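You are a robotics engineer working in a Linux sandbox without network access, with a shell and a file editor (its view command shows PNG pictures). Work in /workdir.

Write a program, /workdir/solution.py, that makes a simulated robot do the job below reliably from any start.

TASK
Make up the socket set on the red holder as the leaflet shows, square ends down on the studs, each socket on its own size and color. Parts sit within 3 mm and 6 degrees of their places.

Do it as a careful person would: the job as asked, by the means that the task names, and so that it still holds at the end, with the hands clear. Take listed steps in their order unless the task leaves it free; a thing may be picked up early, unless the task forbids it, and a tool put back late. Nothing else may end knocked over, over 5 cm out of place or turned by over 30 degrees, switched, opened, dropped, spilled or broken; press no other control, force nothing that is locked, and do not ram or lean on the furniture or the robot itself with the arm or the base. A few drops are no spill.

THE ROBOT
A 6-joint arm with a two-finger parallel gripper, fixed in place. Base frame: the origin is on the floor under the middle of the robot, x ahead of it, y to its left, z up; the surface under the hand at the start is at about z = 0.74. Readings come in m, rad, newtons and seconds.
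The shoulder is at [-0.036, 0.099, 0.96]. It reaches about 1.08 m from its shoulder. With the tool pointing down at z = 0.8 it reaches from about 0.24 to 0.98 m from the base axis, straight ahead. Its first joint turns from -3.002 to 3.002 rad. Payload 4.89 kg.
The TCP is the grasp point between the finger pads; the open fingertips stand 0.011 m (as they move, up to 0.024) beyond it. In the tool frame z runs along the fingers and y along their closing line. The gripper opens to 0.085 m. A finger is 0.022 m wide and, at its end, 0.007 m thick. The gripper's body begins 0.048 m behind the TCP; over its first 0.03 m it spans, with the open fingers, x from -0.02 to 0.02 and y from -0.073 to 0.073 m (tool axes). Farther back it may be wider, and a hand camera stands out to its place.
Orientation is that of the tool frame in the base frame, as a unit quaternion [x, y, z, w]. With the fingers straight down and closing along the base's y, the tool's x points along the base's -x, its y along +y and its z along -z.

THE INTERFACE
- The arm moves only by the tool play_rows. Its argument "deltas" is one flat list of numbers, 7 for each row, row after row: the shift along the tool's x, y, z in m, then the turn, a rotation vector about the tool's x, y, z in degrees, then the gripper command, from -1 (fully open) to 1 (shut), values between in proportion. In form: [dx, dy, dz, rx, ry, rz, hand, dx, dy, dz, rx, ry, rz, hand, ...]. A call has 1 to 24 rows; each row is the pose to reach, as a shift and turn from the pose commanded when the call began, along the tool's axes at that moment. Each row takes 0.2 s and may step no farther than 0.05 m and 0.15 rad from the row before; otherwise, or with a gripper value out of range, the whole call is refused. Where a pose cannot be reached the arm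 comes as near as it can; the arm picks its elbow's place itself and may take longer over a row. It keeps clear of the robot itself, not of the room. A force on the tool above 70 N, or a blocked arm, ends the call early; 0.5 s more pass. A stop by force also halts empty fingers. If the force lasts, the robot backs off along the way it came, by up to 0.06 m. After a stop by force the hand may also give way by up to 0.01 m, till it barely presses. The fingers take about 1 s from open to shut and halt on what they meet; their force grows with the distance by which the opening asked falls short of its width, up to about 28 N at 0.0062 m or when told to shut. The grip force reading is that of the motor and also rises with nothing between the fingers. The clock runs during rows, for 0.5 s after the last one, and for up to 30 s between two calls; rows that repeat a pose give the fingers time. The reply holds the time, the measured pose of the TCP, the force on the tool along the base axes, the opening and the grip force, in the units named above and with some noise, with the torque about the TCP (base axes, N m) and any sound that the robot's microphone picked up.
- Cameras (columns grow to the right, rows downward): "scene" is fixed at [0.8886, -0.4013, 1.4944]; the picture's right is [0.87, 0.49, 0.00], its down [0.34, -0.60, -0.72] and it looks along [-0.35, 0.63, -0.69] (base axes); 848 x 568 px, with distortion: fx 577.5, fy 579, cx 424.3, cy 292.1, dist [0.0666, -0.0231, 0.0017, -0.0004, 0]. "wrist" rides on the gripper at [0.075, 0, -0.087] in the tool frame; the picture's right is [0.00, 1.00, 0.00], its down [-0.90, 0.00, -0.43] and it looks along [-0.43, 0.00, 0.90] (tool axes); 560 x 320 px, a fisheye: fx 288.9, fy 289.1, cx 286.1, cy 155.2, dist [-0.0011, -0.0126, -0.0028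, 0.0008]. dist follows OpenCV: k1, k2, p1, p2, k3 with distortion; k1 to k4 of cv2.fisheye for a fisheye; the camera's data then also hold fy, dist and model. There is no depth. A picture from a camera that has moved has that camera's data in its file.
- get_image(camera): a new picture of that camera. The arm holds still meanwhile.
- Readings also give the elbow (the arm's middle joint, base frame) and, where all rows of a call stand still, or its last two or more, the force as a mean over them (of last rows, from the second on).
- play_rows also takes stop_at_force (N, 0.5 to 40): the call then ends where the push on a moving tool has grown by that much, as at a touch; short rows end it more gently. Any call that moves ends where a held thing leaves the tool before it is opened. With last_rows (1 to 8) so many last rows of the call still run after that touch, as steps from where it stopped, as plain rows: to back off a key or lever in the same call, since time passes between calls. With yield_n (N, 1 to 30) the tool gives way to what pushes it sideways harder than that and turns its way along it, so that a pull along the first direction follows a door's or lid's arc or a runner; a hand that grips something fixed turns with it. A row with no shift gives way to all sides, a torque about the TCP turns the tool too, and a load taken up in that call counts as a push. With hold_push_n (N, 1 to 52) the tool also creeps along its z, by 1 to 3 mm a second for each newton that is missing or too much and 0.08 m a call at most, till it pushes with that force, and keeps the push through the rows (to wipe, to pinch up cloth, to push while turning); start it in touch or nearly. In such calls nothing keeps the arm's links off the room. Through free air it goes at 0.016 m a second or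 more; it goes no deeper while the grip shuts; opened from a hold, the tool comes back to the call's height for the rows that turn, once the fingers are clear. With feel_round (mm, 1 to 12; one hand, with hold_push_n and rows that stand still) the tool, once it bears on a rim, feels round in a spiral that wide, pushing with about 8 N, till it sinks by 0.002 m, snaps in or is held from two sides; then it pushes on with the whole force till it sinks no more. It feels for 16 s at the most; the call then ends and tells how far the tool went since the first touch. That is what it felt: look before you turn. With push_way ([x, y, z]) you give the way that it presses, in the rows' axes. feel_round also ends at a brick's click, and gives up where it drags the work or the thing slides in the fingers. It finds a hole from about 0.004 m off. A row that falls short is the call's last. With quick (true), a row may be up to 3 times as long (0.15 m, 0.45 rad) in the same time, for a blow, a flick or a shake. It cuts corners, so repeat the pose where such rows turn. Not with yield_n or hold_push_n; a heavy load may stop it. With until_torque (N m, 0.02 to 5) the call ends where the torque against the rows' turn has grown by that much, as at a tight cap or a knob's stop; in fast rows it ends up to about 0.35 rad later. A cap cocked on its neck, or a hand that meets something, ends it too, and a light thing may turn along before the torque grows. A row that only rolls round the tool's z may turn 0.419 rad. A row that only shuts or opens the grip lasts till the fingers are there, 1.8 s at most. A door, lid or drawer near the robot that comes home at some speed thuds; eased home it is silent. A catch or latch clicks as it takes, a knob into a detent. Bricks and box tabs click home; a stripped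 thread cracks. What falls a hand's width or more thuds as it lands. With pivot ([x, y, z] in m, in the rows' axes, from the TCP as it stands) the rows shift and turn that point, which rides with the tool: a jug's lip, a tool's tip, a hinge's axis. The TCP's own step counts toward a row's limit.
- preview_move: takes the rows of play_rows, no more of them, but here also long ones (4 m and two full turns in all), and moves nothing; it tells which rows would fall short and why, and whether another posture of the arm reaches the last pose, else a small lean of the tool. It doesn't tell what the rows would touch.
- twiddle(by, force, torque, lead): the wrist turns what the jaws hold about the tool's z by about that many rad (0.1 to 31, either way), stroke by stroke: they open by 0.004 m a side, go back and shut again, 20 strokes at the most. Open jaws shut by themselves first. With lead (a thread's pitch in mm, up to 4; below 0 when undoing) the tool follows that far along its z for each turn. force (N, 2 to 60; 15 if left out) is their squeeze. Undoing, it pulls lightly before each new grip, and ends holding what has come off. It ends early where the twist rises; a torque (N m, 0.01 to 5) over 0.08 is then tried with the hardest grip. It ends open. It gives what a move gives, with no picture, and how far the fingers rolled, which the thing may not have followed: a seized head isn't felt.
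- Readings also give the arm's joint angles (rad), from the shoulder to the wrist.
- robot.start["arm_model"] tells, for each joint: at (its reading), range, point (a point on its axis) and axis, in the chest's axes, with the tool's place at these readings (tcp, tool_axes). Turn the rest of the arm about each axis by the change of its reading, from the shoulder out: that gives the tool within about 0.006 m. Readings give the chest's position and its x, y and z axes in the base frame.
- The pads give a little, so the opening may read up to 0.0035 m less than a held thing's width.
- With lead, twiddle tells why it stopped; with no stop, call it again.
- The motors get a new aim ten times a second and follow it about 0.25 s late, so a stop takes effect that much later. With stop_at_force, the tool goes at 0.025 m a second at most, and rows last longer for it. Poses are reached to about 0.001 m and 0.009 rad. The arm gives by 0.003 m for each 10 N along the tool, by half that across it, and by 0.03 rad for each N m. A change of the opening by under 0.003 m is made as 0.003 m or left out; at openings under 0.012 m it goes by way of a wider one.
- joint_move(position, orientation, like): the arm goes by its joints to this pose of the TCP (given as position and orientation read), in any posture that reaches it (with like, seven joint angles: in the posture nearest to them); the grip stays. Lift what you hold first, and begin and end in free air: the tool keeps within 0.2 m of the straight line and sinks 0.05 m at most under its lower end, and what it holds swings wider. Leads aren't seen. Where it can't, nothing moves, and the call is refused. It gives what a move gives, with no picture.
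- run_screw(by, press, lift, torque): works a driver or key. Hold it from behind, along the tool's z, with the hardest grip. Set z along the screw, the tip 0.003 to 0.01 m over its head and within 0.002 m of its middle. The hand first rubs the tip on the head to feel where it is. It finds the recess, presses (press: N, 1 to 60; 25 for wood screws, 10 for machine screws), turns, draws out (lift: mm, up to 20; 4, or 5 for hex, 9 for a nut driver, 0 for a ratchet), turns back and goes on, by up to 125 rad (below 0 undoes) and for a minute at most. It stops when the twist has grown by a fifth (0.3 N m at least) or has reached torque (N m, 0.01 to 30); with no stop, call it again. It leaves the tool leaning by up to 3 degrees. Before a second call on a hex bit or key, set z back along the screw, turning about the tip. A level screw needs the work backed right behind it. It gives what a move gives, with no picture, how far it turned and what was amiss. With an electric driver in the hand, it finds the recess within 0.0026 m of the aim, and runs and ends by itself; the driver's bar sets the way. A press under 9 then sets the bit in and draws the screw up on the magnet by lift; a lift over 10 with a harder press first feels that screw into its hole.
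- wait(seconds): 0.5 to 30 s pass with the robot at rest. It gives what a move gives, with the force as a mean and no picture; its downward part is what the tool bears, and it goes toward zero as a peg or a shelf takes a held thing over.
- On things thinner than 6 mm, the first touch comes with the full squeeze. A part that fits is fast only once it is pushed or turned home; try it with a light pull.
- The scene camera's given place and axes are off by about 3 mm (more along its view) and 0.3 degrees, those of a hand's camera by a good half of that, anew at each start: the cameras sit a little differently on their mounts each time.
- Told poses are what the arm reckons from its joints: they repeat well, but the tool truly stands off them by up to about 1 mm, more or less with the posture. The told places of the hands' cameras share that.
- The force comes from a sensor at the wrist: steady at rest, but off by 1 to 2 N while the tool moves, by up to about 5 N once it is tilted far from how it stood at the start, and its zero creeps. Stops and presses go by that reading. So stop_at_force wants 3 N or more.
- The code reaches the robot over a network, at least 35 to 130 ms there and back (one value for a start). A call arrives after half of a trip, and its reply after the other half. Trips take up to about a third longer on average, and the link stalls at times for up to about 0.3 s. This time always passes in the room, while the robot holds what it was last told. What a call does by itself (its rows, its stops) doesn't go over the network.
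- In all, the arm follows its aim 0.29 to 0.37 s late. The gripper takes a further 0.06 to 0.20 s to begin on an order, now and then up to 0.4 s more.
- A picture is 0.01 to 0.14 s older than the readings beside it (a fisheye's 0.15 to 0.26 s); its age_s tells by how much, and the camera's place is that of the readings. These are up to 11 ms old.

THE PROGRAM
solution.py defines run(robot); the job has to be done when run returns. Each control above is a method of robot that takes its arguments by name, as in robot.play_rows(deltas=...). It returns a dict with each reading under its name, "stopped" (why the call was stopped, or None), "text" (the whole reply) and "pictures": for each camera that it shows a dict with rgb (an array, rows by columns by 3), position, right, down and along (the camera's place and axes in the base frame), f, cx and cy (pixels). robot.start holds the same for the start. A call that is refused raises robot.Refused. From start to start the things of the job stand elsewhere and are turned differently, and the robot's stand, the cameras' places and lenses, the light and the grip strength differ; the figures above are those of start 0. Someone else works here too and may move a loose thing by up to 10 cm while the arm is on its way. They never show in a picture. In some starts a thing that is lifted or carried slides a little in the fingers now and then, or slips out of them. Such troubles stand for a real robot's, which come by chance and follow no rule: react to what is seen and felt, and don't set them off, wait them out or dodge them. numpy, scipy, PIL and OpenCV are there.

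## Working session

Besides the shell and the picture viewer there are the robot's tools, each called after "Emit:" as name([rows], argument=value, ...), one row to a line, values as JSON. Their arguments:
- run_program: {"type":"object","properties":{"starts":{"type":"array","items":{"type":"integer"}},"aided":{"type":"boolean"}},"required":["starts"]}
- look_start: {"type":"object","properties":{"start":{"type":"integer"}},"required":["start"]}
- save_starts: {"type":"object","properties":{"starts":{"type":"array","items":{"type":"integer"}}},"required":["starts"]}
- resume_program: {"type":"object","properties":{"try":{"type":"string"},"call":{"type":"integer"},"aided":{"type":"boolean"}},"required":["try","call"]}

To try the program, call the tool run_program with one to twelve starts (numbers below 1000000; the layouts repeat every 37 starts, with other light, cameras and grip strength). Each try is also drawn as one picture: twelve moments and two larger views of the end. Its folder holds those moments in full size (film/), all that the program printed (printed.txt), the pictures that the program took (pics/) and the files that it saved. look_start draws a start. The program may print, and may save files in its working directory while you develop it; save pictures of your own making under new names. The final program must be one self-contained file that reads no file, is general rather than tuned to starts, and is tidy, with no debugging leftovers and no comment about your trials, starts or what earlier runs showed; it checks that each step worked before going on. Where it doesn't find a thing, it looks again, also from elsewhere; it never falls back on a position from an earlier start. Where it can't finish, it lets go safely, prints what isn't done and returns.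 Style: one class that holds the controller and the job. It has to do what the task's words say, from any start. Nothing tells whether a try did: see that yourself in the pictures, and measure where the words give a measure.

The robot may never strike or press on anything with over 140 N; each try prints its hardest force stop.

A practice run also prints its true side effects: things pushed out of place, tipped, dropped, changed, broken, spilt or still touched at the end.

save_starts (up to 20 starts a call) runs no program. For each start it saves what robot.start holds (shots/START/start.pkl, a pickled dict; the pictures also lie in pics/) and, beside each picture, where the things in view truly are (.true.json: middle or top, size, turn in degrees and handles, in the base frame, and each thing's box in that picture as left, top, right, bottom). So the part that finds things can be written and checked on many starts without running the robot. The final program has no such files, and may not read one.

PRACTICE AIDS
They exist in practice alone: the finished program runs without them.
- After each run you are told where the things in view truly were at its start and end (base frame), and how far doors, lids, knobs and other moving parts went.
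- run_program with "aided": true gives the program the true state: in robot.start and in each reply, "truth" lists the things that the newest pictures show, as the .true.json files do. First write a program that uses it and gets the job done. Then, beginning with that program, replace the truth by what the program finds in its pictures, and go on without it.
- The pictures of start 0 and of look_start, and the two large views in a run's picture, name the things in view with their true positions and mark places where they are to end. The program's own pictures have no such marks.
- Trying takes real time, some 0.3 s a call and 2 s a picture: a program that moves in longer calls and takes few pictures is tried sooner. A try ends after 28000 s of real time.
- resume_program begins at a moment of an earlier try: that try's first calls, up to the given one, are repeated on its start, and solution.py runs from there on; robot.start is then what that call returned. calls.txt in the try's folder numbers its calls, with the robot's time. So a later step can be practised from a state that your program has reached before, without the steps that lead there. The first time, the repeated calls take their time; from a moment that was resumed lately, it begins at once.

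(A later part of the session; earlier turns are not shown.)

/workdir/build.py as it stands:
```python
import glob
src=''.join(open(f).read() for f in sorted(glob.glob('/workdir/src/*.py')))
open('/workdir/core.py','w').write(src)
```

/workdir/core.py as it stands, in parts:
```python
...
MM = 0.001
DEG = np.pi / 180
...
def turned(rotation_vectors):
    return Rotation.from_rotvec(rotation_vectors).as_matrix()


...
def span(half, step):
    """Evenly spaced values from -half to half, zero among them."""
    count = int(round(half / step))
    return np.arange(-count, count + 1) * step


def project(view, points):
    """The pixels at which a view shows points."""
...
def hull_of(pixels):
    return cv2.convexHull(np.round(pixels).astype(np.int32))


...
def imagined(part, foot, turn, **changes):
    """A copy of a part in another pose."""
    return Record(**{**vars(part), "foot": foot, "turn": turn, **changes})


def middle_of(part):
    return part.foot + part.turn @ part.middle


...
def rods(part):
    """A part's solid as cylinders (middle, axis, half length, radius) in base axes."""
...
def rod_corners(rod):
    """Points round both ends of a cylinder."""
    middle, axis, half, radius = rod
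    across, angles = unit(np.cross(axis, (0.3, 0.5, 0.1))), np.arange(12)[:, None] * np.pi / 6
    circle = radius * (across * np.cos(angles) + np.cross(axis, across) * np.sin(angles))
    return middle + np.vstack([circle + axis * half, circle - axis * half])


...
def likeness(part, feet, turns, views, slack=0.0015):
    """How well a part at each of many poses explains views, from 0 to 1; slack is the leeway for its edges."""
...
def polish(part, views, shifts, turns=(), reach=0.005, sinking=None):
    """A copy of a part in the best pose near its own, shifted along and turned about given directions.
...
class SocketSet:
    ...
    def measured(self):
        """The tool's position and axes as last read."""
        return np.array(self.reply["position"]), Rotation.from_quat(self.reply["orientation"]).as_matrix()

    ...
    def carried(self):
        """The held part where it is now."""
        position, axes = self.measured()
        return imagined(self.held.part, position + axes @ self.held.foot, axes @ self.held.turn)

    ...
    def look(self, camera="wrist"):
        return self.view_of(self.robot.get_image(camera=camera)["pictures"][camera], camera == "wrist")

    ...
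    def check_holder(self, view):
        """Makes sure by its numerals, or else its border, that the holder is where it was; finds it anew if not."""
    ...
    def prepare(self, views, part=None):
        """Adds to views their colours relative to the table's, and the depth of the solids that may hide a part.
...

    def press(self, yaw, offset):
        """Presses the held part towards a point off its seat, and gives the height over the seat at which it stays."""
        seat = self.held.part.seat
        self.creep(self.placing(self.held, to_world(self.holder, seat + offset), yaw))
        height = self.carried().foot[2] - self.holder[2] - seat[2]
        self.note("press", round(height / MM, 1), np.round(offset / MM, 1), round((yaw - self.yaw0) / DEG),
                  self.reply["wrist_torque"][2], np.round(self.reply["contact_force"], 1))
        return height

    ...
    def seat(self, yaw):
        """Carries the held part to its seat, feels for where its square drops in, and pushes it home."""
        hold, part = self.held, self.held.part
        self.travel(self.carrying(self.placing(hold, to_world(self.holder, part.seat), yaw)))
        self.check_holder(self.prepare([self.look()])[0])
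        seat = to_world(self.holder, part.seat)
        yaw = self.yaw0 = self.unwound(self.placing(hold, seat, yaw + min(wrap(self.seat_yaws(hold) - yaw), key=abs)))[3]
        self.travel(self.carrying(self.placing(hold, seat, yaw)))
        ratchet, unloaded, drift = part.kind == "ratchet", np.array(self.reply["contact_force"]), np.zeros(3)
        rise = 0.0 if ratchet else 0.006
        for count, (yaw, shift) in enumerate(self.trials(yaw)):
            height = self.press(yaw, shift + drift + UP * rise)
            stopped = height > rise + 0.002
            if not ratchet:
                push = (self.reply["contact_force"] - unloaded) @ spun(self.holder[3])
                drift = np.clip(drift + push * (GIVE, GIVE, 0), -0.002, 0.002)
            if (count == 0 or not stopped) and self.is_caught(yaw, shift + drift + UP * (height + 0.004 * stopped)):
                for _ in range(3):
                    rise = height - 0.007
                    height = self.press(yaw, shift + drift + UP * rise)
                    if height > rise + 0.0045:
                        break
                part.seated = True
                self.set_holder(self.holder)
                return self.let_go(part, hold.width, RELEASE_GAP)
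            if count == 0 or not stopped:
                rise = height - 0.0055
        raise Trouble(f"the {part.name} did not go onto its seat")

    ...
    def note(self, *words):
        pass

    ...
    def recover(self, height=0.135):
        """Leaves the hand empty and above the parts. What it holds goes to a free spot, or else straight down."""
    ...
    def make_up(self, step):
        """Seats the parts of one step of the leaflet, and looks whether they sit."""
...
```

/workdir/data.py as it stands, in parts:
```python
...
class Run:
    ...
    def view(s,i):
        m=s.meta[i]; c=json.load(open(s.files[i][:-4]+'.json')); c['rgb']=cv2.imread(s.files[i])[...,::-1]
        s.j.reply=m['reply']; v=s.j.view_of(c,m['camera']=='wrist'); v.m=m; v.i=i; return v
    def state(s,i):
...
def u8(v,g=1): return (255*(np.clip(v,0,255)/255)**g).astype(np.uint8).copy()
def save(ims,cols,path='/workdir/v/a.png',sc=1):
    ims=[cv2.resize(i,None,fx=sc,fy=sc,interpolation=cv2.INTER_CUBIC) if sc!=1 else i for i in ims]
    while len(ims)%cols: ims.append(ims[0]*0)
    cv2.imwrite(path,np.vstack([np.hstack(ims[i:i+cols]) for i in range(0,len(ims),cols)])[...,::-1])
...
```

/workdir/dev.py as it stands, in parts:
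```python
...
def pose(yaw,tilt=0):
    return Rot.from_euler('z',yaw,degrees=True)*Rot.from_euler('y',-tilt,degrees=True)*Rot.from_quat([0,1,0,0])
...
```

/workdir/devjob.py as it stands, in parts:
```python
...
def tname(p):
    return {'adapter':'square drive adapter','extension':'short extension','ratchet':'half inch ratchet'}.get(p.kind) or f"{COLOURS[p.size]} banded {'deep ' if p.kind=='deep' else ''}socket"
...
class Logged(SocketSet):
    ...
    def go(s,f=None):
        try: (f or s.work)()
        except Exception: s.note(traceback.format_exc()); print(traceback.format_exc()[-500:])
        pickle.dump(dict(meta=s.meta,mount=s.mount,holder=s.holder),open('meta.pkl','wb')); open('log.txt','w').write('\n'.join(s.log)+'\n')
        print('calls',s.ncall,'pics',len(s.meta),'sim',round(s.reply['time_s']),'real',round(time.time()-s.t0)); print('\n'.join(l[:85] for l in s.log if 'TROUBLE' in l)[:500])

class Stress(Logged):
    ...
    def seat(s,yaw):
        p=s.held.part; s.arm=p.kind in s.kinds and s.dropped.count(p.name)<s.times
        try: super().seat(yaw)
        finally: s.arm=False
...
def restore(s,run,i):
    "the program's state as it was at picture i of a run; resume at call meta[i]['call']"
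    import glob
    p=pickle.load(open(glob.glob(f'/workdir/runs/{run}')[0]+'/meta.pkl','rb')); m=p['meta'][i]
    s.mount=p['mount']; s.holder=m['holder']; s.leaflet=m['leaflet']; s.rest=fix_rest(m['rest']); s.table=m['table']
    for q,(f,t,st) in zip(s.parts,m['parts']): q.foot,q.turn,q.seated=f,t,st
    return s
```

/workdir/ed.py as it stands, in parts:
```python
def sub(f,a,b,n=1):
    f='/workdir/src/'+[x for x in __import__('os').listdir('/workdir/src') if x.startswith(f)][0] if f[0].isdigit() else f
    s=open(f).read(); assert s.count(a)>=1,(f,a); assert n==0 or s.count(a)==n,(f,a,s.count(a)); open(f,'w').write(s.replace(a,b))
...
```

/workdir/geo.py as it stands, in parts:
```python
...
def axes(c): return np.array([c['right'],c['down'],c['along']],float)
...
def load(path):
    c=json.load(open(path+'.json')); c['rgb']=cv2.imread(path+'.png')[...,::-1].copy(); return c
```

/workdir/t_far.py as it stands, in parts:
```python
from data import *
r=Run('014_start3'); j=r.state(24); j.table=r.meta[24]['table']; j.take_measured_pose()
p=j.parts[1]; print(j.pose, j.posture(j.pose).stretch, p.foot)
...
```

```bash
cd /workdir && cat devjob.py data.py stub.py solution.py t_carry.py; ls runs | tail -50
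```

```text
"development wrapper: logs; with aided runs also notes the errors against the truth"
import pickle, traceback, time
from core import *
def tname(p):
    return {'adapter':'square drive adapter','extension':'short extension','ratchet':'half inch ratchet'}.get(p.kind) or f"{COLOURS[p.size]} banded {'deep ' if p.kind=='deep' else ''}socket"
def truth_pose(p,t):
    c=np.array(t['centre']); yaw=t['yaw']*DEG
    if p.kind=='ratchet': return c-heading(yaw)*0.1045-UP*0.0175,UP,yaw
    return c-UP*p.height/2,UP,yaw
def fix_rest(r): return r if r is None or len(r)==5 else np.r_[to_world(r,(0.134,0,0)),r[3],0]
def fmt(x):
    if isinstance(x,(float,np.floating)): return f'{x:.4g}'
    if isinstance(x,np.ndarray): return '['+' '.join(f'{v:.3f}'.rstrip('0') for v in x.ravel())+']'
    if isinstance(x,(list,tuple)): return '('+' '.join(fmt(v) for v in x)+')'
    return str(x)
class Logged(SocketSet):
    stage='start'; drop_in=None
    def __init__(s,robot):
        s.log=[]; s.meta=[]; s.truth={}; s.ncall=0; s.t0=time.time()
        class Wrap:
            start=robot.start; Refused=robot.Refused
            def __getattr__(_,n):
                def f(**k):
                    if n=='play_rows' and s.held and s.drop_in is not None:
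                        d=np.reshape(k['deltas'],(-1,7)).copy()
                        if s.drop_in<len(d):
                            at=s.drop_in; s.drop_in=None; d=d[:at+4]; d[at:,6]=1-2*min(s.held.width+0.008,FULL_OPENING)/FULL_OPENING
                            robot.play_rows(deltas=[float(x) for x in d.ravel()]); s.note('TEST DROP',s.held.part.name)
                            r=robot.play_rows(deltas=[0.,0,0,0,0,0,1]*3); s.ncall+=2; r['stopped']='test drop'; return r
                        s.drop_in-=len(d)
                    r=getattr(robot,n)(**k); s.ncall+=1
                    if r.get('stopped'): s.note('STOP',r['stopped'][:150],r['contact_force'])
                    if n=='get_image': s.absorb(r)
                    return r
                return f
        super().__init__(Wrap()); s.absorb(robot.start)
    def absorb(s,r):
        s.last_truth=r.get('truth')
        for t in r.get('truth') or []: s.truth[t['name']]=t
    def note(s,*w):
        s.log.append(f"[{s.ncall} p{len(s.meta)} {s.reply['time_s']:.0f}s] "+' '.join(fmt(x) for x in w))
    def look(s,camera='wrist'):
        v=super().look(camera)
        s.meta.append(dict(call=s.ncall,camera=camera,stage=s.stage,truth=s.last_truth,mount=s.mount.copy(),holder=s.holder,leaflet=s.leaflet,rest=s.rest,table=s.table,
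            reply={k:s.reply[k] for k in ('position','orientation','gripper_width','elbow')},
            parts=[(p.foot,p.turn,p.seated) for p in s.parts],
            held=s.held and dict(vars(s.held),part=[p is s.held.part for p in s.parts].index(True))))
        return v
    def now(s,part):
        for t in s.last_truth or []:
            if t['name']==tname(part): return t
    def fit(s,part):
        s.stage=part.name; s.note('--',part.name); super().fit(part)
    def seek(s,part):
        s.stage='seek '+part.name; s.note('SEEK',part.name,part.last_place); super().seek(part); s.note('SOUGHT',part.foot is not None and (middle_of(part),part.turn[:,2]),s.truth.get(tname(part)))
    def check_seats(s,parts):
        s.stage='check'; super().check_seats(parts)
    def inspect(s,part):
        super().inspect(part); t=s.now(part)
        if t: s.note('true-mine',np.round((t['centre']-middle_of(part))/MM,1),'tilt',t['tilt'],'yaw',round(wrap(t['yaw']*DEG-bearing_of(part.turn[:,0]),np.pi/2)/DEG))
    def check_holder(s,view):
        t=s.now(s.held.part)
        if t: s.note('held true-mine',np.round((t['centre']-middle_of(s.carried()))/MM,1),'tilt',t['tilt'])
        super().check_holder(view)
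    def pick(s,g):
        s.note('pick',g.pose[:3],np.round(g.pose[3:]/DEG),'w',g.width,'room',s.shaft_clearance([g.pose],g,g.gap)[0],'gap',g.gap); return super().pick(g)
    def glide(s,*goals,speed=0.22):
        p0=s.pose.copy()
        try: super().glide(*goals,speed=speed)
        except Trouble as t:
            if 'slipped' not in str(t): s.note('GLIDE',p0,list(goals),'at',s.measured_pose(),np.array(s.reply['joint angles']),s.reply['text'][:300])
            raise
    def put(s,pose):
        s.note('PUT',pose[:3],np.round(pose[3:]/DEG)); super().put(pose)
    def go(s,f=None):
        try: (f or s.work)()
        except Exception: s.note(traceback.format_exc()); print(traceback.format_exc()[-500:])
        pickle.dump(dict(meta=s.meta,mount=s.mount,holder=s.holder),open('meta.pkl','wb')); open('log.txt','w').write('\n'.join(s.log)+'\n')
        print('calls',s.ncall,'pics',len(s.meta),'sim',round(s.reply['time_s']),'real',round(time.time()-s.t0)); print('\n'.join(l[:85] for l in s.log if 'TROUBLE' in l)[:500])

class Stress(Logged):
    "lets go of parts on purpose at a random moment of their carry to the seat"
    share=1.0; dropped=(); lo=0.1; times=1; seed=0; arm=False; kinds=('deep','short','adapter','extension','ratchet')
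    def seat(s,yaw):
        p=s.held.part; s.arm=p.kind in s.kinds and s.dropped.count(p.name)<s.times
        try: super().seat(yaw)
        finally: s.arm=False
    def glide(s,*goals,speed=0.22):
        if s.held and speed==0.14 and s.arm:
            s.dropped+=(s.held.part.name,); s.arm=False
            if not hasattr(s,'rng'): s.rng=np.random.default_rng(int(abs(s.holder[0])*1e6)+s.seed)
            if s.rng.random()<s.share:
                P=np.array([s.pose,*goals]); n=sum(int(max(np.linalg.norm(c[:3])/0.028,np.abs(c[3:]).sum()/0.13))+3 for c in np.diff(P,axis=0) if np.abs(c).max()>1e-4)
                s.drop_in=int(s.rng.uniform(s.lo,0.9)*n); s.held.part.misses=1
        try: super().glide(*goals,speed=speed)
        finally: s.drop_in=None
    def rest_of_work(s):
        for step in s.steps+[s.parts]:
            if not all(p.seated for p in step): s.make_up(step)
        s.recover(); print('not seated',[p.name for p in s.parts if not p.seated])
def restore(s,run,i):
    "the program's state as it was at picture i of a run; resume at call meta[i]['call']"
    import glob
    p=pickle.load(open(glob.glob(f'/workdir/runs/{run}')[0]+'/meta.pkl','rb')); m=p['meta'][i]
    s.mount=p['mount']; s.holder=m['holder']; s.leaflet=m['leaflet']; s.rest=fix_rest(m['rest']); s.table=m['table']
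    for q,(f,t,st) in zip(s.parts,m['parts']): q.foot,q.turn,q.seated=f,t,st
    return s
import pickle,glob,json,os
from core import *
from devjob import tname, truth_pose, fix_rest
def job():
    st=pickle.load(open('/workdir/shots/0/start.pkl','rb')); return SocketSet(Record(start=st))
class Run:
    def __init__(s,d):
        s.d=d=d if '/' in d else (glob.glob(f'/workdir/runs/{d}')+glob.glob(f'/workdir/runs/{d}_*'))[0]
        p=pickle.load(open(d+'/meta.pkl','rb')); s.meta=p['meta']; s.mount=p['mount']; s.j=job(); s.j.mount=s.mount
        s.files=[f for f in sorted(glob.glob(d+'/pics/*.png'),key=lambda f:int(os.path.basename(f).split('_')[0])) if not os.path.basename(f).startswith('000')]
        s.files=s.files[-len(s.meta):] if len(s.files)>len(s.meta) else s.files
    def view(s,i):
        m=s.meta[i]; c=json.load(open(s.files[i][:-4]+'.json')); c['rgb']=cv2.imread(s.files[i])[...,::-1]
        s.j.reply=m['reply']; v=s.j.view_of(c,m['camera']=='wrist'); v.m=m; v.i=i; return v
    def state(s,i):
        m=s.meta[i]; j=s.j; j.holder=m['holder']; j.leaflet=m['leaflet']; j.reply=m['reply']; j.steps=make_parts(); j.parts=sum(j.steps,[])
        if len(m['parts'][0])==4:
            old=j.parts[:7]+j.parts[7:14][::-1]+j.parts[14:]
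            for p,(f,a,y,st) in zip(old,m['parts']): p.foot,p.turn,p.seated=f,(spun(y or 0) if a[2]>0.999 else poses_along(p,a,a)[1]),st
            h=m['held']; j.held=h and Record(part=old[h['part']],foot=h['foot'],turn=tool_axes((0,h['tilt'],0)).T@spun(h['spin']))
            return j
        for p,(f,t,st) in zip(j.parts,m['parts']): p.foot,p.turn,p.seated=f,t,st
        j.rest=fix_rest(m['rest'])
        j.held=m['held'] and Record(**dict(m['held'],part=j.parts[m['held']['part']]))
        return j
    def truth(s,upto):
        T={}
        for m in s.meta[:upto+1]:
            for t in m['truth'] or []: T[t['name']]=t
        return T
def u8(v,g=1): return (255*(np.clip(v,0,255)/255)**g).astype(np.uint8).copy()
def save(ims,cols,path='/workdir/v/a.png',sc=1):
    ims=[cv2.resize(i,None,fx=sc,fy=sc,interpolation=cv2.INTER_CUBIC) if sc!=1 else i for i in ims]
    while len(ims)%cols: ims.append(ims[0]*0)
    cv2.imwrite(path,np.vstack([np.hstack(ims[i:i+cols]) for i in range(0,len(ims),cols)])[...,::-1])
def at(run,i,k=None):
    "state after the inspection whose last picture is i-1"
    r=Run(run); j=r.state(i-1); j.table=r.meta[i-1]['table']; j.take_measured_pose(); j.note=lambda *w:0
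    if k is not None:
        p=j.parts[k]; vs=j.prepare([r.view(i-2),r.view(i-1)],p); j.adopt(p,j.refine(p,vs)); return r,j,p
    return r,j
np.set_printoptions(precision=3,suppress=True,linewidth=200)
import sys
sys.path.insert(0, '/workdir')
from devjob import *
def run(robot):
    Logged(robot).go()
import sys
sys.path.insert(0, '/workdir')
from devjob import *
def run(robot):
    s=Stress(robot); s.share=0.3; s.lo=0.05; s.go()
"dry run of each carry: the way, and how exposed it is"
from data import *
import re,sys,time
from multiprocessing import Pool
def one(run):
    r=Run(run); out=[]; L=open(r.d+'/log.txt').read().split('\n'); sh=SocketSet(Record(start=pickle.load(open(f"shots/{int(run.split('start')[1])%37}/start.pkl",'rb')))).shoulder
    for i,m in enumerate(r.meta):
        if not m['held'] or m['stage'].startswith('seek') or r.meta[i-1]['held']: continue
        j=r.state(i); j.shoulder=sh; j.table=m['table']; j.note=lambda *w:0; j.take_measured_pose(); goal=j.pose.copy(); h=j.held; j.opening=0.0
        f,t,_=r.meta[i-1]['parts'][m['held']['part']]
        if h.part.kind=='ratchet': continue
        j.pose=j.carrying(j.unwound(h.pose)); way=[j.pose]; j.glide=lambda *g,speed=0: way.extend(g); t0=time.time()
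        try: j.travel(goal)
        except Trouble as e: print(run,i,e); continue
        t0=time.time()-t0
        P=np.vstack([a+(b-a)*np.linspace(0,1,n+1)[1:,None] for a,b in zip(way[:-1],way[1:]) for n in [int(max(np.linalg.norm((b-a)[:3])/0.028,np.abs((b-a)[3:]).sum()/0.13)*4)] if n])
        F=P[:,:3]+tool_axes(P[:,3:])@h.foot; G=F*(1,1,0)+UP*(TABLE+0.022)
        j.holder,H=None,j.holder; loose=j.gaps(G,None,0.05)<h.part.radius+0.005; j.holder=H
        out.append((run,h.part.kind,(F-H[:3])@spun(H[3]),loose,t0))
    return out
if __name__=='__main__':
    runs=[os.path.basename(d) for d in sorted(glob.glob('runs/021*')+glob.glob('runs/022*'))]
    res=sum(Pool(2).map(one,runs),[]); im=np.full((1000,1200,3),255,np.uint8)
    for kind,oy in (('deep',0),('short',1),('adapter',2),('extension',2)):
        a=[x for x in res if x[1]==kind]; F=np.vstack([x[2] for x in a]); lo=np.concatenate([x[3] for x in a])
        print(kind,len(a),'s/carry',round(len(F)/len(a)*0.05,1),'h>60',(F[:,2]>0.06).mean().round(2),'h>90',(F[:,2]>0.09).mean().round(2),'over things',lo.mean().round(2),'over things at front',(lo&(F[:,1]<-0.09)).mean().round(3),'cpu',round(max(x[4] for x in a),1))
        px=lambda p:(int(600+p[0]*1000*1.1),int(oy*333+150-p[1]*1000*0.7))
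        cv2.rectangle(im,px(-PLATE),px(PLATE),(200,200,255),2)
        for x in a:
            for p,l in zip(x[2],x[3]): cv2.circle(im,px(p),1,(0,0,255) if l else (255,0,0) if p[2]>0.06 else (0,150,0),-1)
    cv2.imwrite('v/a.png',im)
020_start0
020_start1
021_start0
021_start11
021_start12
021_start13
021_start14
021_start15
021_start16
021_start2
022_start17
022_start18
022_start19
022_start20
022_start21
022_start22
022_start23
022_start24
022_start25
022_start40
023_start0
024_start0
025_start0
026_start12
026_start41
026_start42
026_start43
026_start44
026_start45
026_start46
026_start55
027_start47
027_start48
027_start50
027_start51
027_start52
027_start53
027_start54
027_start56
027_start57
027_start58
028_start43
029_start37
029_start38
029_start39
029_start49
029_start59
029_start60
029_start61
029_start62
```

```bash
cd /workdir && cat > t_slide.py <<'EOF'
"slide of the held part as seen in the picture at the seat, against the truth"
from data import *
import sys
from multiprocessing import Pool
def one(run):
    r=Run(run); out=[]
    for i,m in enumerate(r.meta):
        if not m['held'] or m['stage'].startswith('seek') or r.meta[i-1]['held']: continue
        j=r.state(i); v=r.view(i); j.note=lambda *w:0; p=j.held.part
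        if p.kind=='ratchet': continue
        there=j.carried(); t=[t for t in m['truth'] or [] if t['name']==tname(p)]
        true=(np.array(t[0]['centre'])-middle_of(there))/MM if t else np.full(3,np.nan)
        j.prepare([v],p); drops=np.arange(-6,40)*MM
        sc=likeness(p,there.foot-there.turn[:,2]*drops[:,None],there.turn,[v])
        out.append((run,i,p.kind,true,t[0]['tilt'] if t else -1,drops[sc.argmax()]/MM,sc.max(),sc[np.abs(drops)<0.0025].max()))
    return out
if __name__=='__main__':
    runs=[os.path.basename(d) for p in ('021','022','026','027','029') for d in sorted(glob.glob(f'runs/{p}*'))]
    res=sum(Pool(2).map(one,runs),[]); pickle.dump(res,open('v/slide.pkl','wb'))
    for k in ('deep','short','adapter','extension'):
        a=[x for x in res if x[2]==k]; e=np.array([x[5]+x[3][2] for x in a]); print(k,len(a),'err pct',np.nanpercentile(e,[0,5,50,95,100]),'score',np.percentile([x[6] for x in a],[0,5,50]))
    for x in res:
        if abs(x[5])>2.5 or abs(x[3][2])>2.5: print(x[0],x[1],x[2],x[3].round(1),x[4],x[5],round(x[6],2),round(x[7],2))
EOF
time python t_slide.py
```

```text
deep 309 err pct [-4.821 -1.603  0.374  2.55   4.194] score [0.421 0.677 0.805]
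short 310 err pct [-4.1   -1.313  0.652  3.58   5.498] score [0.507 0.665 0.744]
adapter 43 err pct [-6.096 -4.464 38.522 39.295 39.337] score [0.584 0.592 0.65 ]
extension 44 err pct [11.815 11.815 11.815 11.815 11.815] score [0.579 0.582 0.626]
021_start0 32 deep [-0.5  1.2  0. ] 0 -3.0 0.73 0.73
021_start0 38 short [ 1.1  2.  -0.3] 0 4.0 0.83 0.78
021_start0 44 short [ -0.6   1.4 -17.4] 0 17.0 0.79 0.28
021_start0 50 short [-0.6  1.1  0. ] 0 3.0 0.69 0.68
021_start0 53 short [ 0.1  0.6 -3.8] 0 4.0 0.72 0.66
021_start0 56 short [ 1.4 -1.1 -0.1] 0 -4.0 0.7 0.66
021_start0 62 adapter [-0.  -0.  -0.1] 0 39.0 0.71 0.53
021_start0 65 extension [nan nan nan] -1 20.0 0.61 0.53
021_start11 72 adapter [ 0.5 -0.2  0.2] 0 38.0 0.67 0.55
021_start11 75 extension [nan nan nan] -1 16.0 0.62 0.53
021_start12 32 deep [-0.2  0.7 -9.2] 1 10.0 0.56 0.44
021_start12 38 short [ 0.8  2.1 -0.1] 0 4.0 0.78 0.74
021_start12 197 extension [nan nan nan] -1 6.0 0.63 0.59
021_start13 38 short [ 0.4  1.6 -0.5] 0 3.0 0.79 0.75
021_start13 58 short [-0.1  0.4  0.2] 0 3.0 0.75 0.75
021_start13 64 adapter [ 0.2  0.9 -0.6] 1 39.0 0.65 0.51
021_start13 67 extension [nan nan nan] -1 8.0 0.65 0.59
021_start14 23 deep [ 0.1 -1.  -0.5] 0 3.0 0.85 0.85
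021_start14 38 short [ 0.2  0.4 -0.2] 0 3.0 0.81 0.78
021_start14 62 adapter [-0.5 -1.   0.3] 0 39.0 0.59 0.58
021_start14 65 extension [nan nan nan] -1 9.0 0.62 0.55
021_start15 22 deep [ 0.9 -0.9 -2. ] 1 4.0 0.78 0.75
021_start15 31 deep [ 0.8 -0.4  0.6] 0 3.0 0.84 0.84
021_start15 46 short [ 0.3 -0.9 -0.1] 0 3.0 0.77 0.75
021_start15 57 short [ 1.  -0.6 -0.1] 0 3.0 0.75 0.75
021_start15 72 adapter [ 0.7 -0.7  0.2] 0 39.0 0.68 0.56
021_start15 75 extension [nan nan nan] -1 8.0 0.64 0.6
021_start16 62 adapter [ 0.5 -1.1 -0.2] 0 30.0 0.64 0.53
021_start16 65 extension [nan nan nan] -1 7.0 0.61 0.53
021_start2 32 deep [-0.3  0.4 -0.6] 0 3.0 0.85 0.85
021_start2 38 short [ 0.4  1.4 -0.1] 0 5.0 0.82 0.78
021_start2 62 adapter [-0.2 -0.  -0.1] 0 39.0 0.66 0.58
021_start2 65 extension [nan nan nan] -1 20.0 0.61 0.52
022_start17 20 deep [0.  0.2 0.1] 0 4.0 0.59 0.59
022_start17 32 deep [ 0.1  0.  -0.4] 0 3.0 0.85 0.85
022_start17 38 short [-0.1 -0.3 -0.1] 0 4.0 0.78 0.77
022_start17 70 adapter [-0.3  0.2  0.1] 0 38.0 0.7 0.53
022_start17 73 extension [nan nan nan] -1 20.0 0.63 0.56
022_start18 42 short [ 0.6 -0.4  0.3] 0 3.0 0.83 0.8
022_start18 70 extension [nan nan nan] -1 20.0 0.61 0.54
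022_start18 73 adapter [ 0.4 -0.6  0.5] 0 -5.0 0.58 0.58
022_start19 40 deep [ 0.7 -0.1  0.2] 0 3.0 0.8 0.8
022_start19 46 short [ 1.6  0.9 -3.6] 0 3.0 0.77 0.76
022_start19 73 extension [nan nan nan] -1 10.0 0.62 0.57
022_start20 14 deep [ 0.  -1.4 -0.2] 0 3.0 0.78 0.78
022_start20 20 deep [0.1 0.2 0.1] 1 3.0 0.69 0.69
022_start20 23 deep [ 0.8 -0.6 -3.7] 1 3.0 0.78 0.75
022_start20 46 short [ 0.2 -0.1 -0.5] 0 6.0 0.81 0.77
022_start20 58 short [-1.3  1.   0.2] 1 4.0 0.71 0.7
022_start20 80 adapter [ 0.2 -0.6  0.3] 1 39.0 0.69 0.52
022_start20 83 extension [nan nan nan] -1 17.0 0.61 0.51
022_start21 20 deep [-0.5  0.1 -2.6] 0 1.0 0.79 0.79
022_start21 73 short [-0.3  0.3 -3.2] 0 3.0 0.77 0.77
022_start21 82 adapter [-0.9 -0.2  0.3] 0 39.0 0.65 0.6
022_start21 85 extension [nan nan nan] -1 12.0 0.73 0.62
022_start22 22 deep [ -0.9   0.8 -25.2] 0 26.0 0.7 0.29
022_start22 88 adapter [-0.6  0.6 -1.2] 1 39.0 0.67 0.59
022_start22 91 extension [nan nan nan] -1 5.0 0.64 0.55
022_start23 38 short [-0.1  0.1 -0.7] 0 3.0 0.8 0.79
022_start23 64 adapter [ 0.  -0.2  0.3] 0 -5.0 0.68 0.65
022_start23 67 extension [nan nan nan] -1 24.0 0.62 0.56
022_start24 38 short [0.2 1.8 0.5] 0 3.0 0.81 0.8
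022_start24 49 short [ 0.6 -0.  -0. ] 0 3.0 0.74 0.74
022_start24 64 adapter [0.1 0.2 0.1] 0 39.0 0.62 0.54
022_start24 67 extension [nan nan nan] -1 14.0 0.6 0.55
022_start25 20 deep [0.2 0.6 0.2] 1 -3.0 0.84 0.84
022_start25 72 adapter [0.9 1.5 0.3] 0 39.0 0.66 0.51
022_start25 75 extension [nan nan nan] -1 7.0 0.6 0.57
022_start40 62 adapter [ 0.1 -1.3 -0.3] 0 39.0 0.65 0.47
022_start40 65 extension [nan nan nan] -1 17.0 0.65 0.59
026_start12 72 short [ 0.8 -0.5 -0.1] 0 -4.0 0.7 0.69
026_start12 78 adapter [ 0.  -0.1  0.8] 0 37.0 0.61 0.52
026_start12 83 extension [nan nan nan] -1 6.0 0.62 0.57
026_start41 14 deep [ 0.   1.1 -0.4] 1 3.0 0.71 0.71
026_start41 64 adapter [0.4 0.3 0.5] 0 -4.0 0.68 0.67
026_start41 67 extension [-0.3 -0.1  0.8] 0 11.0 0.64 0.57
026_start42 60 short [ 1.3 -0.6 -0.3] 0 3.0 0.76 0.75
026_start42 72 adapter [-0.1 -0.2  0.1] 0 39.0 0.62 0.58
026_start42 75 extension [nan nan nan] -1 14.0 0.58 0.51
026_start43 72 short [-0.4  0.4 -0.1] 0 5.0 0.59 0.56
026_start43 78 adapter [-0.6  0.3 -0.5] 0 -3.0 0.61 0.61
026_start43 97 extension [nan nan nan] -1 5.0 0.72 0.69
026_start44 70 adapter [-0.1  0.4  0.1] 0 -4.0 0.65 0.62
026_start44 73 extension [nan nan nan] -1 20.0 0.63 0.54
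026_start45 35 deep [ 0.2  0.7 -1.5] 0 3.0 0.84 0.83
026_start45 131 adapter [ 0.5  0.8 -0.2] 0 39.0 0.7 0.58
026_start45 134 extension [nan nan nan] -1 6.0 0.61 0.54
026_start46 29 deep [ 0.8 -0.2  0.2] 1 3.0 0.77 0.77
026_start46 46 short [-0.9  0.7 -0.4] 0 4.0 0.81 0.77
026_start46 78 adapter [ 0.  -0.9  0. ] 0 39.0 0.67 0.55
026_start46 89 extension [nan nan nan] -1 13.0 0.62 0.54
026_start55 17 deep [-0.3 -0.2 -0.6] 0 3.0 0.8 0.8
026_start55 26 deep [ 0.7 -1.6  0.3] 0 -5.0 0.55 0.53
026_start55 38 short [ 1.1  0.8 -0.3] 0 4.0 0.83 0.78
026_start55 62 adapter [ 0.9 -2.1 -0. ] 0 39.0 0.58 0.57
026_start55 65 extension [nan nan nan] -1 25.0 0.63 0.58
027_start47 26 deep [-0.3  1.2 -0.1] 0 3.0 0.83 0.83
027_start47 38 short [ 0.7  0.6 -0.5] 0 5.0 0.83 0.77
027_start47 62 adapter [-0.1  0.3 -0.5] 0 39.0 0.6 0.56
027_start47 65 extension [nan nan nan] -1 7.0 0.58 0.51
027_start48 38 short [-1.1  0.1  0.4] 0 4.0 0.81 0.81
027_start48 62 adapter [-0.1  1.5  0.2] 0 39.0 0.61 0.52
027_start48 65 extension [nan nan nan] -1 18.0 0.63 0.53
027_start50 55 short [-0.5  0.8 -0.2] 0 3.0 0.67 0.67
027_start50 184 extension [nan nan nan] -1 7.0 0.64 0.59
027_start50 191 adapter [-0.2  0.5 -0.1] 0 30.0 0.64 0.51
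027_start51 86 adapter [-0.4  0.8  0.1] 0 39.0 0.64 0.51
027_start51 89 extension [nan nan nan] -1 6.0 0.65 0.61
027_start52 72 adapter [-0.7 -0.3  0.4] 0 38.0 0.68 0.56
027_start52 75 extension [nan nan nan] -1 20.0 0.61 0.57
027_start53 50 short [-0.7  0.7  0.5] 0 -3.0 0.73 0.73
027_start53 62 adapter [0.1 0.2 0.5] 0 33.0 0.63 0.57
027_start53 65 extension [nan nan nan] -1 10.0 0.58 0.51
027_start54 20 deep [-0.2  0.2 -2.9] 0 3.0 0.55 0.55
027_start54 23 deep [  0.3   0.6 -24.8] 0 27.0 0.81 0.28
027_start54 38 short [1.1 0.  0.1] 0 4.0 0.84 0.82
027_start54 62 adapter [-0.4 -0.3 -0.2] 1 39.0 0.66 0.49
027_start54 65 extension [nan nan nan] -1 5.0 0.64 0.6
027_start56 111 adapter [ 0.1 -2.  -0.6] 0 38.0 0.71 0.53
027_start56 114 extension [nan nan nan] -1 8.0 0.71 0.64
027_start57 19 deep [-0.1 -1.2 -0.3] 0 3.0 0.81 0.8
027_start57 40 short [-0.5  0.5  0. ] 0 3.0 0.78 0.78
027_start57 64 adapter [-1.1 -1.4 -0.8] 0 39.0 0.63 0.57
027_start57 67 extension [nan nan nan] -1 23.0 0.58 0.44
027_start58 73 short [ 0.4 -1.  -0.2] 0 3.0 0.74 0.74
027_start58 82 adapter [-0.4  0.4 -0.1] 1 -6.0 0.65 0.6
027_start58 85 extension [nan nan nan] -1 13.0 0.69 0.62
029_start37 144 adapter [ 0.2 -0.4  0.3] 0 39.0 0.65 0.49
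029_start37 147 extension [nan nan nan] -1 5.0 0.64 0.61
029_start38 42 deep [-0.9  0.8  0.4] 0 3.0 0.82 0.81
029_start38 62 short [-0.6 -1.1 -0.4] 0 3.0 0.79 0.78
029_start38 94 adapter [-0.4 -0.6 -0.2] 0 31.0 0.62 0.56
029_start38 109 extension [nan nan nan] -1 20.0 0.58 0.5
029_start39 26 deep [-0.3 -1.   0.5] 0 3.0 0.83 0.83
029_start39 86 adapter [-0.8 -2.   0.2] 1 39.0 0.59 0.54
029_start39 89 extension [nan nan nan] -1 9.0 0.62 0.56
029_start49 91 short [ 0.6  0.9 -0. ] 0 5.0 0.8 0.75
029_start49 166 adapter [ 0.4 -0.9 -0.5] 0 39.0 0.69 0.51
029_start49 171 extension [nan nan nan] -1 18.0 0.66 0.63
029_start59 14 deep [-0.7 -0.4  0.2] 0 -5.0 0.55 0.54
029_start59 59 deep [  9.9  -9.1 -31.2] 20 32.0 0.42 0.19
029_start59 121 adapter [-0.3  0.   0.2] 0 39.0 0.68 0.55
029_start59 132 extension [nan nan nan] -1 6.0 0.64 0.58
029_start60 100 adapter [-0.  -0.3  0.1] 0 39.0 0.64 0.53
029_start60 103 extension [nan nan nan] -1 10.0 0.63 0.56
029_start61 45 deep [-1.2  0.2  0.2] 0 4.0 0.85 0.85
029_start61 66 short [ 0.2 -0.8  0.6] 0 4.0 0.79 0.78
029_start61 92 adapter [ 0.1 -1.5  0.1] 0 39.0 0.66 0.47
029_start61 95 extension [nan nan nan] -1 15.0 0.63 0.56
029_start62 17 deep [ 1.  -0.7  1. ] 0 -3.0 0.77 0.77
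029_start62 54 short [1.4 0.5 0.7] 0 4.0 0.8 0.78
029_start62 72 short [0.8 1.3 0.7] 0 3.0 0.7 0.68
029_start62 89 extension [nan nan nan] -1 16.0 0.65 0.6
real	0m14.564s
user	0m23.555s
sys	0m1.417s
```

```bash
cd /workdir && cat lg.sh; for a in "021_start0 44 47" "021_start12 32 35" "022_start22 22 25" "027_start54 23 26" "029_start59 59 62"; do echo "== $a"; bash lg.sh $a 150 | head -24; done
```

```text
#!/bin/bash
# lg.sh RUN pFROM pTO
awk -v a=$2 -v b=$3 '{p=substr($2,2)+0; if(p>=a&&p<=b) print}' runs/$1/log.txt | grep -vE "STOP stopped in row .*force on the tool changed|\] border|\] review|seated\?|SOUGHT" | sed -E 's/^\[([0-9]+) (p[0-9]+) [0-9]+s\]/\1 \2/' | cut -c1-${4:-120}
== 021_start0 44 47
220 p44 inspect 0.808 [0.125 -0.442 0.]
220 p44 true-mine [0.4 1.8 -0.1] tilt 0 yaw 28
220 p44 pick [0.817 0.09 0.78] [-252. 0. 0.] w 0.0296 room 0.01911 gap 0.005
223 p44 grip blue short socket 0.0296
227 p45 held true-mine [-0.6 1.4 -17.4] tilt 0
229 p45 press 15.3 [0. 0. 6.] 0 -0.06 [-0.8 -1.3 18.6]
230 p45 press 19.7 [0. 0. 19.3] 8 -0.02 [-0.2 0.5 -1.4]
231 p45 press 19.7 [0. 0. 19.3] -8 -0.02 [0.1 -0.2 -1.4]
231 p45 caught? short 0
232 p45 press 15.2 [0. 0. 9.8] 4 -0.05 [-0.3 1.1 11.6]
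233 p45 press 14.9 [0. 0. 9.8] -4 -0.04 [0.2 0.9 8.7]
234 p45 press 9.9 [0. 0. 9.8] -29 -0.01 [1.6 -0.1 -0.9]
235 p45 press 10.5 [0. 0. 9.9] -21 -0.22 [1.7 -2.2 -0.4]
236 p45 press 10.2 [0. 0. 9.9] -37 0.25 [2.8 1.2 -0.4]
236 p45 caught? short 4.7
237 p45 press 4.4 [0. 0. 2.9] -29 -0.36 [0.6 0.5 3.3]
238 p45 press 4.1 [0. 0. -2.6] -29 -0.29 [-0.7 1.3 13.8]
240 p45 -- green short socket
244 p47 inspect 0.7951 [0.163 0.847 0.]
244 p47 true-mine [0.5 1.2 -0.1] tilt 0 yaw -28
244 p47 pick [0.357 0.533 0.78] [-231. 0. 0.] w 0.0272 room 0.019 gap 0.005
247 p47 grip green short socket 0.0268
== 021_start12 32 35
151 p32 inspect 0.8319 [0.558 0.19 0.]
151 p32 true-mine [1. 1.4 0.1] tilt 0 yaw 1
151 p32 pick [0.645 0.731 0.803] [-113. -16. 0.] w 0.0372 room 0.04 gap 0.005
157 p32 grip white deep socket 0.0368
161 p33 held true-mine [-0.2 0.7 -9.2] tilt 1
163 p33 press 9.1 [0. 0. 6.] 0 0.02 [0.9 3.9 1.5]
164 p33 press 9.7 [0. 0. 13.1] 8 -0.3 [4.8 3.5 -10.6]
165 p33 press 13 [0. 0. 13.1] -8 0.38 [2.1 3.4 -4.4]
165 p33 caught? deep 6.8
166 p33 press 9.8 [0. 0. 2.1] 0 -0.1 [1. 2.2 9.1]
== 022_start22 22 25
85 p22 inspect 0.835 [0.812 -0.483 0.]
85 p22 true-mine [-0.5 0.8 0.1] tilt 0 yaw 1
85 p22 pick [0.802 0.008 0.804] [88. -0. 0.] w 0.0252 room 0.04 gap 0.005
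88 p22 grip yellow deep socket 0.0248
92 p23 held true-mine [-0.9 0.8 -25.2] tilt 0
94 p23 press 15.8 [0. 0. 6.] 0 0.01 [-1.7 -0.4 16.9]
95 p23 press 15.9 [0. 0. 19.8] 8 -0.28 [0.1 0.6 -10.7]
96 p23 press 20 [0. 0. 19.8] -8 0.32 [-0.6 0.2 0.]
96 p23 caught? deep 6
97 p23 press 15.7 [0. 0. 8.8] 0 -0.1 [-3.3 -1.6 13.9]
99 p23 -- green deep socket
103 p25 inspect 0.8561 [0.681 -0.108 0.]
103 p25 true-mine [-0.2 1.2 0.1] tilt 0 yaw -3
103 p25 pick [0.665 0.583 0.804] [75. -0. 0.] w 0.0272 room 0.03732 gap 0.005
106 p25 grip green deep socket 0.0269
== 027_start54 23 26
91 p23 inspect 0.9088 [0.237 0.101 0.]
91 p23 true-mine [0.9 1. -0.1] tilt 0 yaw 1
91 p23 pick [0.461 0.427 0.804] [-110. 0. 0.] w 0.0272 room 0.04 gap 0.005
94 p23 grip green deep socket 0.027
98 p24 held true-mine [0.3 0.6 -24.8] tilt 0
100 p24 press 13.3 [0. 0. 6.] 0 -0.02 [2.4 1.8 17.7]
101 p24 press 13.4 [0.1 0. 17.3] 8 -0.3 [4.8 2.1 -5.9]
102 p24 press 15 [0.1 0. 17.3] -8 0.32 [3.9 1.3 -2.2]
102 p24 caught? deep 6.2
103 p24 press 12.9 [0.1 0. 6.3] 0 -0.06 [2.7 1.9 16.2]
105 p24 -- blue deep socket
109 p26 inspect 0.8733 [-0.687 -0.012 0.]
109 p26 true-mine [0.5 1.3 -0.1] tilt 0 yaw 1
109 p26 pick [0.437 0.168 0.804] [-3. 0. 0.] w 0.0296 room 0.04 gap 0.005
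112 p26 grip blue deep socket 0.0293
== 029_start59 59 62
241 p59 inspect 0.8126 [0.241 -0.135 0.]
241 p59 true-mine [0.2 0.4 -0.1] tilt 0 yaw 3
241 p59 pick [0.724 0.468 0.803] [16. -0. 0.] w 0.0372 room 0.01118 gap 0.005
244 p59 grip white deep socket 0.0369
248 p60 held true-mine [9.9 -9.1 -31.2] tilt 20
250 p60 press 16 [0. 0. 6.] 0 0.01 [-1. -0.1 21.2]
251 p60 press 17.7 [-0.3 -0.1 20.] 8 0 [0.2 -0.1 -4.3]
252 p60 press 17.5 [-0.3 -0.1 20.] -8 0.01 [0. 0.5 -3.8]
252 p60 caught? deep 0.1
253 p60 press 16 [-0.3 -0.1 10.5] 5 -0.06 [-3.7 -2.9 13.3]
254 p60 press 16 [-0.5 -0.9 10.5] -5 -0.01 [0.3 0.4 11.8]
255 p60 press 15.9 [-0.6 -0.8 10.5] -10 0.03 [2.5 1.4 10.7]
256 p60 press 16.1 [-0.7 -0.4 10.5] 10 -0.05 [-2.8 -4.1 12.9]
257 p60 press 16.1 [-0.7 -1.1 10.5] 0 -0.01 [-0.7 -0.7 11.8]
258 p60 press 16 [-0.9 -1.3 10.5] 5 -0.02 [-1.3 -1.8 12.6]
259 p60 press 16 [-1. -1.6 10.5] 10 -0.03 [-1.4 -2.4 11.7]
260 p60 press 15.9 [-1. -2. 10.5] 15 -0.02 [-0.4 -3.2 11.1]
261 p60 press 16 [-0.8 -2. 10.5] 20 -0.04 [-0.1 -4. 11.]
262 p60 press 16 [-0.6 -2. 10.5] 25 -0.07 [-1. -5.3 11.]
263 p60 press 15.9 [-0.2 -2. 10.5] 30 -0.07 [-0.3 -5.4 11.3]
264 p60 press 15.9 [0.2 -2. 10.5] 35 -0.05 [-0.5 -5.3 11.6]
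265 p60 press 16 [0.6 -2. 10.5] 40 -0.06 [-0.3 -5.7 11.8]
266 p60 press 15.9 [1. -2. 10.5] 45 -0.06 [1.4 -5.6 11.]
267 p60 press 15.8 [1.6 -2. 10.5] -5 0.06 [3.2 2.1 8.3]
```

```bash
cd /workdir && cat > t_slide2.py <<'EOF'
from data import *
ims=[]
for run,i in (('014_start3',22),('021_start0',44),('021_start12',32),('022_start22',22),('027_start54',23),('029_start59',59)):
    try:
        r=Run(run); m=r.meta[i]; j=r.state(i); v=r.view(i); j.note=lambda *w:0; p=j.held.part
        there=j.carried(); t=[t for t in m['truth'] or [] if t['name']==tname(p)]
        true=(np.array(t[0]['centre'])-middle_of(there))/MM
    except Exception as e: print(run,e); continue
    j.prepare([v],p); pos,axes=j.measured(); best=(0,)
    drops=np.arange(-2,40)*MM
    for sw in span(40,4)*DEG:
        T=turned(axes[:,1]*sw)
        foot=pos+T@(there.foot-pos); turn=T@there.turn
        sc=likeness(p,foot-turn[:,2]*drops[:,None],turn,[v])
        if sc.max()>best[0]: best=(sc.max(),sw,drops[sc.argmax()],imagined(p,foot-turn[:,2]*drops[sc.argmax()],turn))
    f=polish(best[3],[v],axes.T[::2],axes[:,1],0.004)
    print(run,true.round(1),t[0]['tilt'],'| grid',round(best[0],2),best[1]/DEG,best[2]/MM,((middle_of(best[3])-middle_of(there))/MM).round(1),'| polish',round(f.score,2),((middle_of(f)-middle_of(there))/MM).round(1),np.degrees(np.arccos(f.turn[2,2])).round(1))
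    im=u8(v.rgb)
    for q,c in ((there,(255,0,0)),(f,(0,255,0))):
        for rod in rods(q): cv2.polylines(im,[hull_of(project(v,rod_corners(rod)))],True,c,1)
    ims.append(im)
save(ims,3)
EOF
python t_slide2.py
```

```text
014_start3 [ -0.5   1.6 -19.1] 0 | grid 0.81 0.0 20.0 [  0.   0. -20.] | polish 0.84 [  0.7  -3.2 -25.7] 1.3
021_start0 [ -0.6   1.4 -17.4] 0 | grid 0.8 -8.0 23.0 [ -3.3   4.9 -22.6] | polish 0.79 [ -2.7   4.  -26.7] 2.3
021_start12 [-0.2  0.7 -9.2] 1 | grid 0.56 0.0 10.0 [  0.1   0.  -10. ] | polish 0.58 [  0.3  -0.4 -10.2] 1.4
022_start22 [ -0.9   0.8 -25.2] 0 | grid 0.7 0.0 26.0 [  0.  -0. -26.] | polish 0.71 [ -1.5   1.7 -30. ] 0.4
027_start54 [  0.3   0.6 -24.8] 0 | grid 0.82 -4.0 28.0 [  2.6  -2.2 -27.9] | polish 0.84 [  2.4  -2.  -28.3] 2.7
029_start59 [  9.9  -9.1 -31.2] 20 | grid 0.53 -8.0 37.0 [  6.1  -6.  -36.4] | polish 0.54 [  6.7  -6.5 -36.1] 9.7
```

View /workdir/v/a.png

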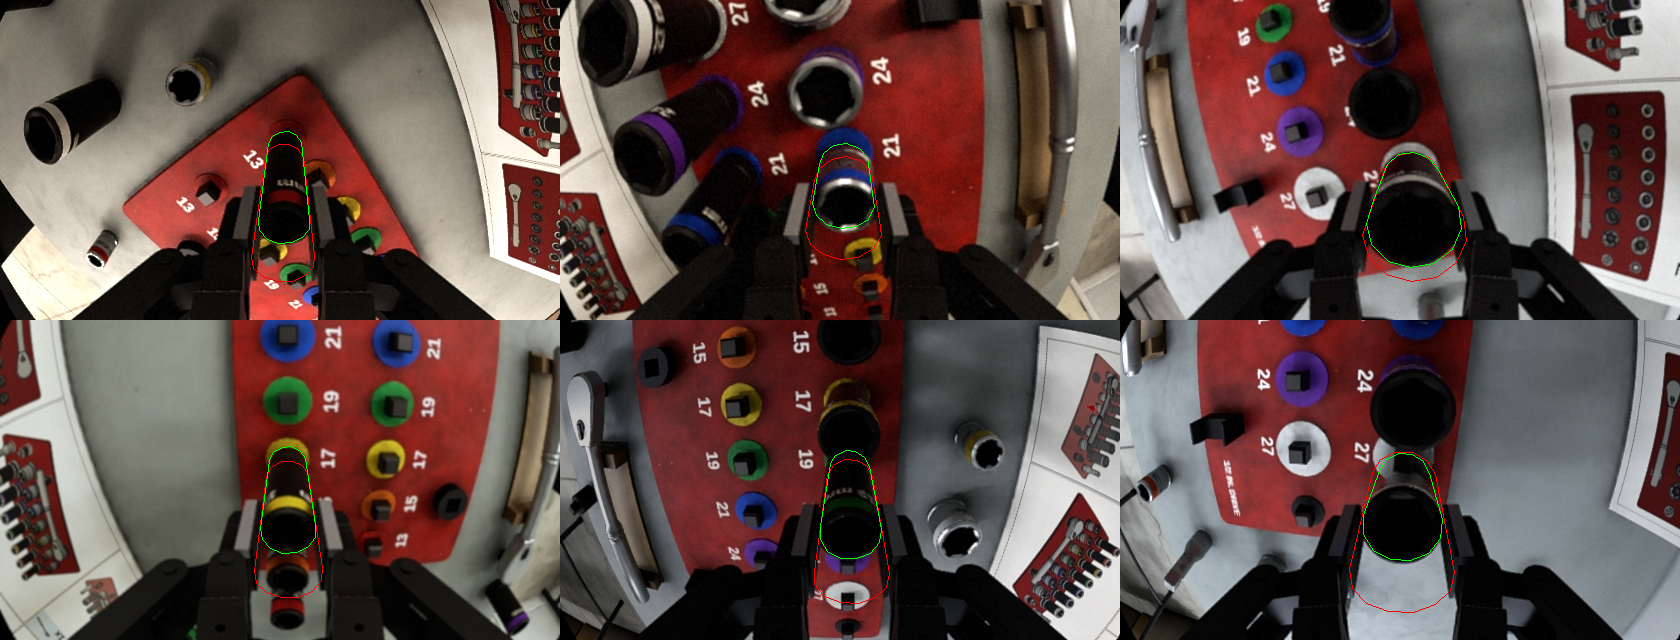

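```bash
cd /workdir && cp -r src src_old6 && cat ed.py && python - <<'EOF'
from ed import *
sub('70','''    def press(self, yaw, offset):''','''    def check_hold(self, view):
        """Corrects the hold on a socket that a view shows to have slid down in the fingers."""
        there, slides = self.carried(), np.arange(-2, 40) * MM
        scores = likeness(there, there.foot - there.turn[:, 2] * slides[:, None], there.turn, [view])
        if there.size is not None and scores.max() > scores[slides < 0.0025].max() + 0.1:
            self.note("SLID", slides[scores.argmax()] / MM, scores.max())
            self.held.foot = self.held.foot - self.held.turn[:, 2] * slides[scores.argmax()]

    def press(self, yaw, offset):''')
sub('70','''        self.check_holder(self.prepare([self.look()])[0])
''','''        view, = self.prepare([self.look()])
        self.check_hold(view)
        self.check_holder(view)
''')
EOF
python build.py && python - <<'EOF'
import pickle,glob
for run,i in (('021_start0',44),('022_start22',22),('027_start54',23),('029_start59',59)):
    m=pickle.load(open(f'/workdir/runs/{run}/meta.pkl','rb'))['meta'][i]; print(run,m['call'],m['held'].keys())
EOF
sed -n 88,96p runs/022_start22/calls.txt | cut -c1-150; sed -n 222,230p runs/021_start0/calls.txt | cut -c1-150
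```

```text
def sub(f,a,b,n=1):
    f='/workdir/src/'+[x for x in __import__('os').listdir('/workdir/src') if x.startswith(f)][0] if f[0].isdigit() else f
    s=open(f).read(); assert s.count(a)>=1,(f,a); assert n==0 or s.count(a)==n,(f,a,s.count(a)); open(f,'w').write(s.replace(a,b))
def between(f,a,b,new):
    f='/workdir/src/'+[x for x in __import__('os').listdir('/workdir/src') if x.startswith(f)][0] if f[0].isdigit() else f
    s=open(f).read(); i=s.index(a); k=s.index(b,i) if b else len(s); open(f,'w').write(s[:i]+new+s[k:])
021_start0 227 dict_keys(['part', 'pose', 'width', 'gap', 'foot', 'turn', 'upright'])
022_start22 92 dict_keys(['part', 'pose', 'width', 'gap', 'foot', 'turn', 'upright'])
027_start54 98 dict_keys(['part', 'pose', 'width', 'gap', 'foot', 'turn', 'upright'])
029_start59 248 dict_keys(['part', 'pose', 'width', 'gap', 'foot', 'turn', 'upright'])
88 252.3 s play_rows
89 254.8 s play_rows
90 257.7 s play_rows
91 262.0 s play_rows
92 262.0 s get_image
93 265.1 s play_rows
94 268.0 s play_rows
95 270.3 s play_rows
96 273.4 s play_rows
222 591.9 s play_rows
223 593.7 s play_rows
224 596.2 s play_rows
225 601.7 s play_rows
226 603.5 s play_rows
227 603.5 s get_image
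228 606.6 s play_rows
229 609.4 s play_rows
230 611.7 s play_rows
```

```bash
cd /workdir && cat > solution.py <<'EOF'
import sys,pickle
sys.path.insert(0, '/workdir')
from devjob import *
def run(robot):
    s=Stress(robot); s.share=0; s.kinds=()
    run,i=min((('021_start0',44),('022_start22',22),('027_start54',23),('029_start59',59)),key=lambda a:np.linalg.norm(np.subtract(pickle.load(open(f'/workdir/runs/{a[0]}/meta.pkl','rb'))['meta'][a[1]]['reply']['position'],robot.start['position'])))
    restore(s,run,i); h=pickle.load(open(f'/workdir/runs/{run}/meta.pkl','rb'))['meta'][i]['held']
    s.held=Record(**dict(h,part=s.parts[h['part']])); s.opening=0.0; part=s.held.part
    def f():
        try: s.seat(s.pose[3])
        except Trouble as t: s.note('TROUBLE',t); s.recover()
        s.make_up([part])
    s.go(f); print('\n'.join(l[:110] for l in s.log[:14]))
EOF
```

```text
(no output)
```

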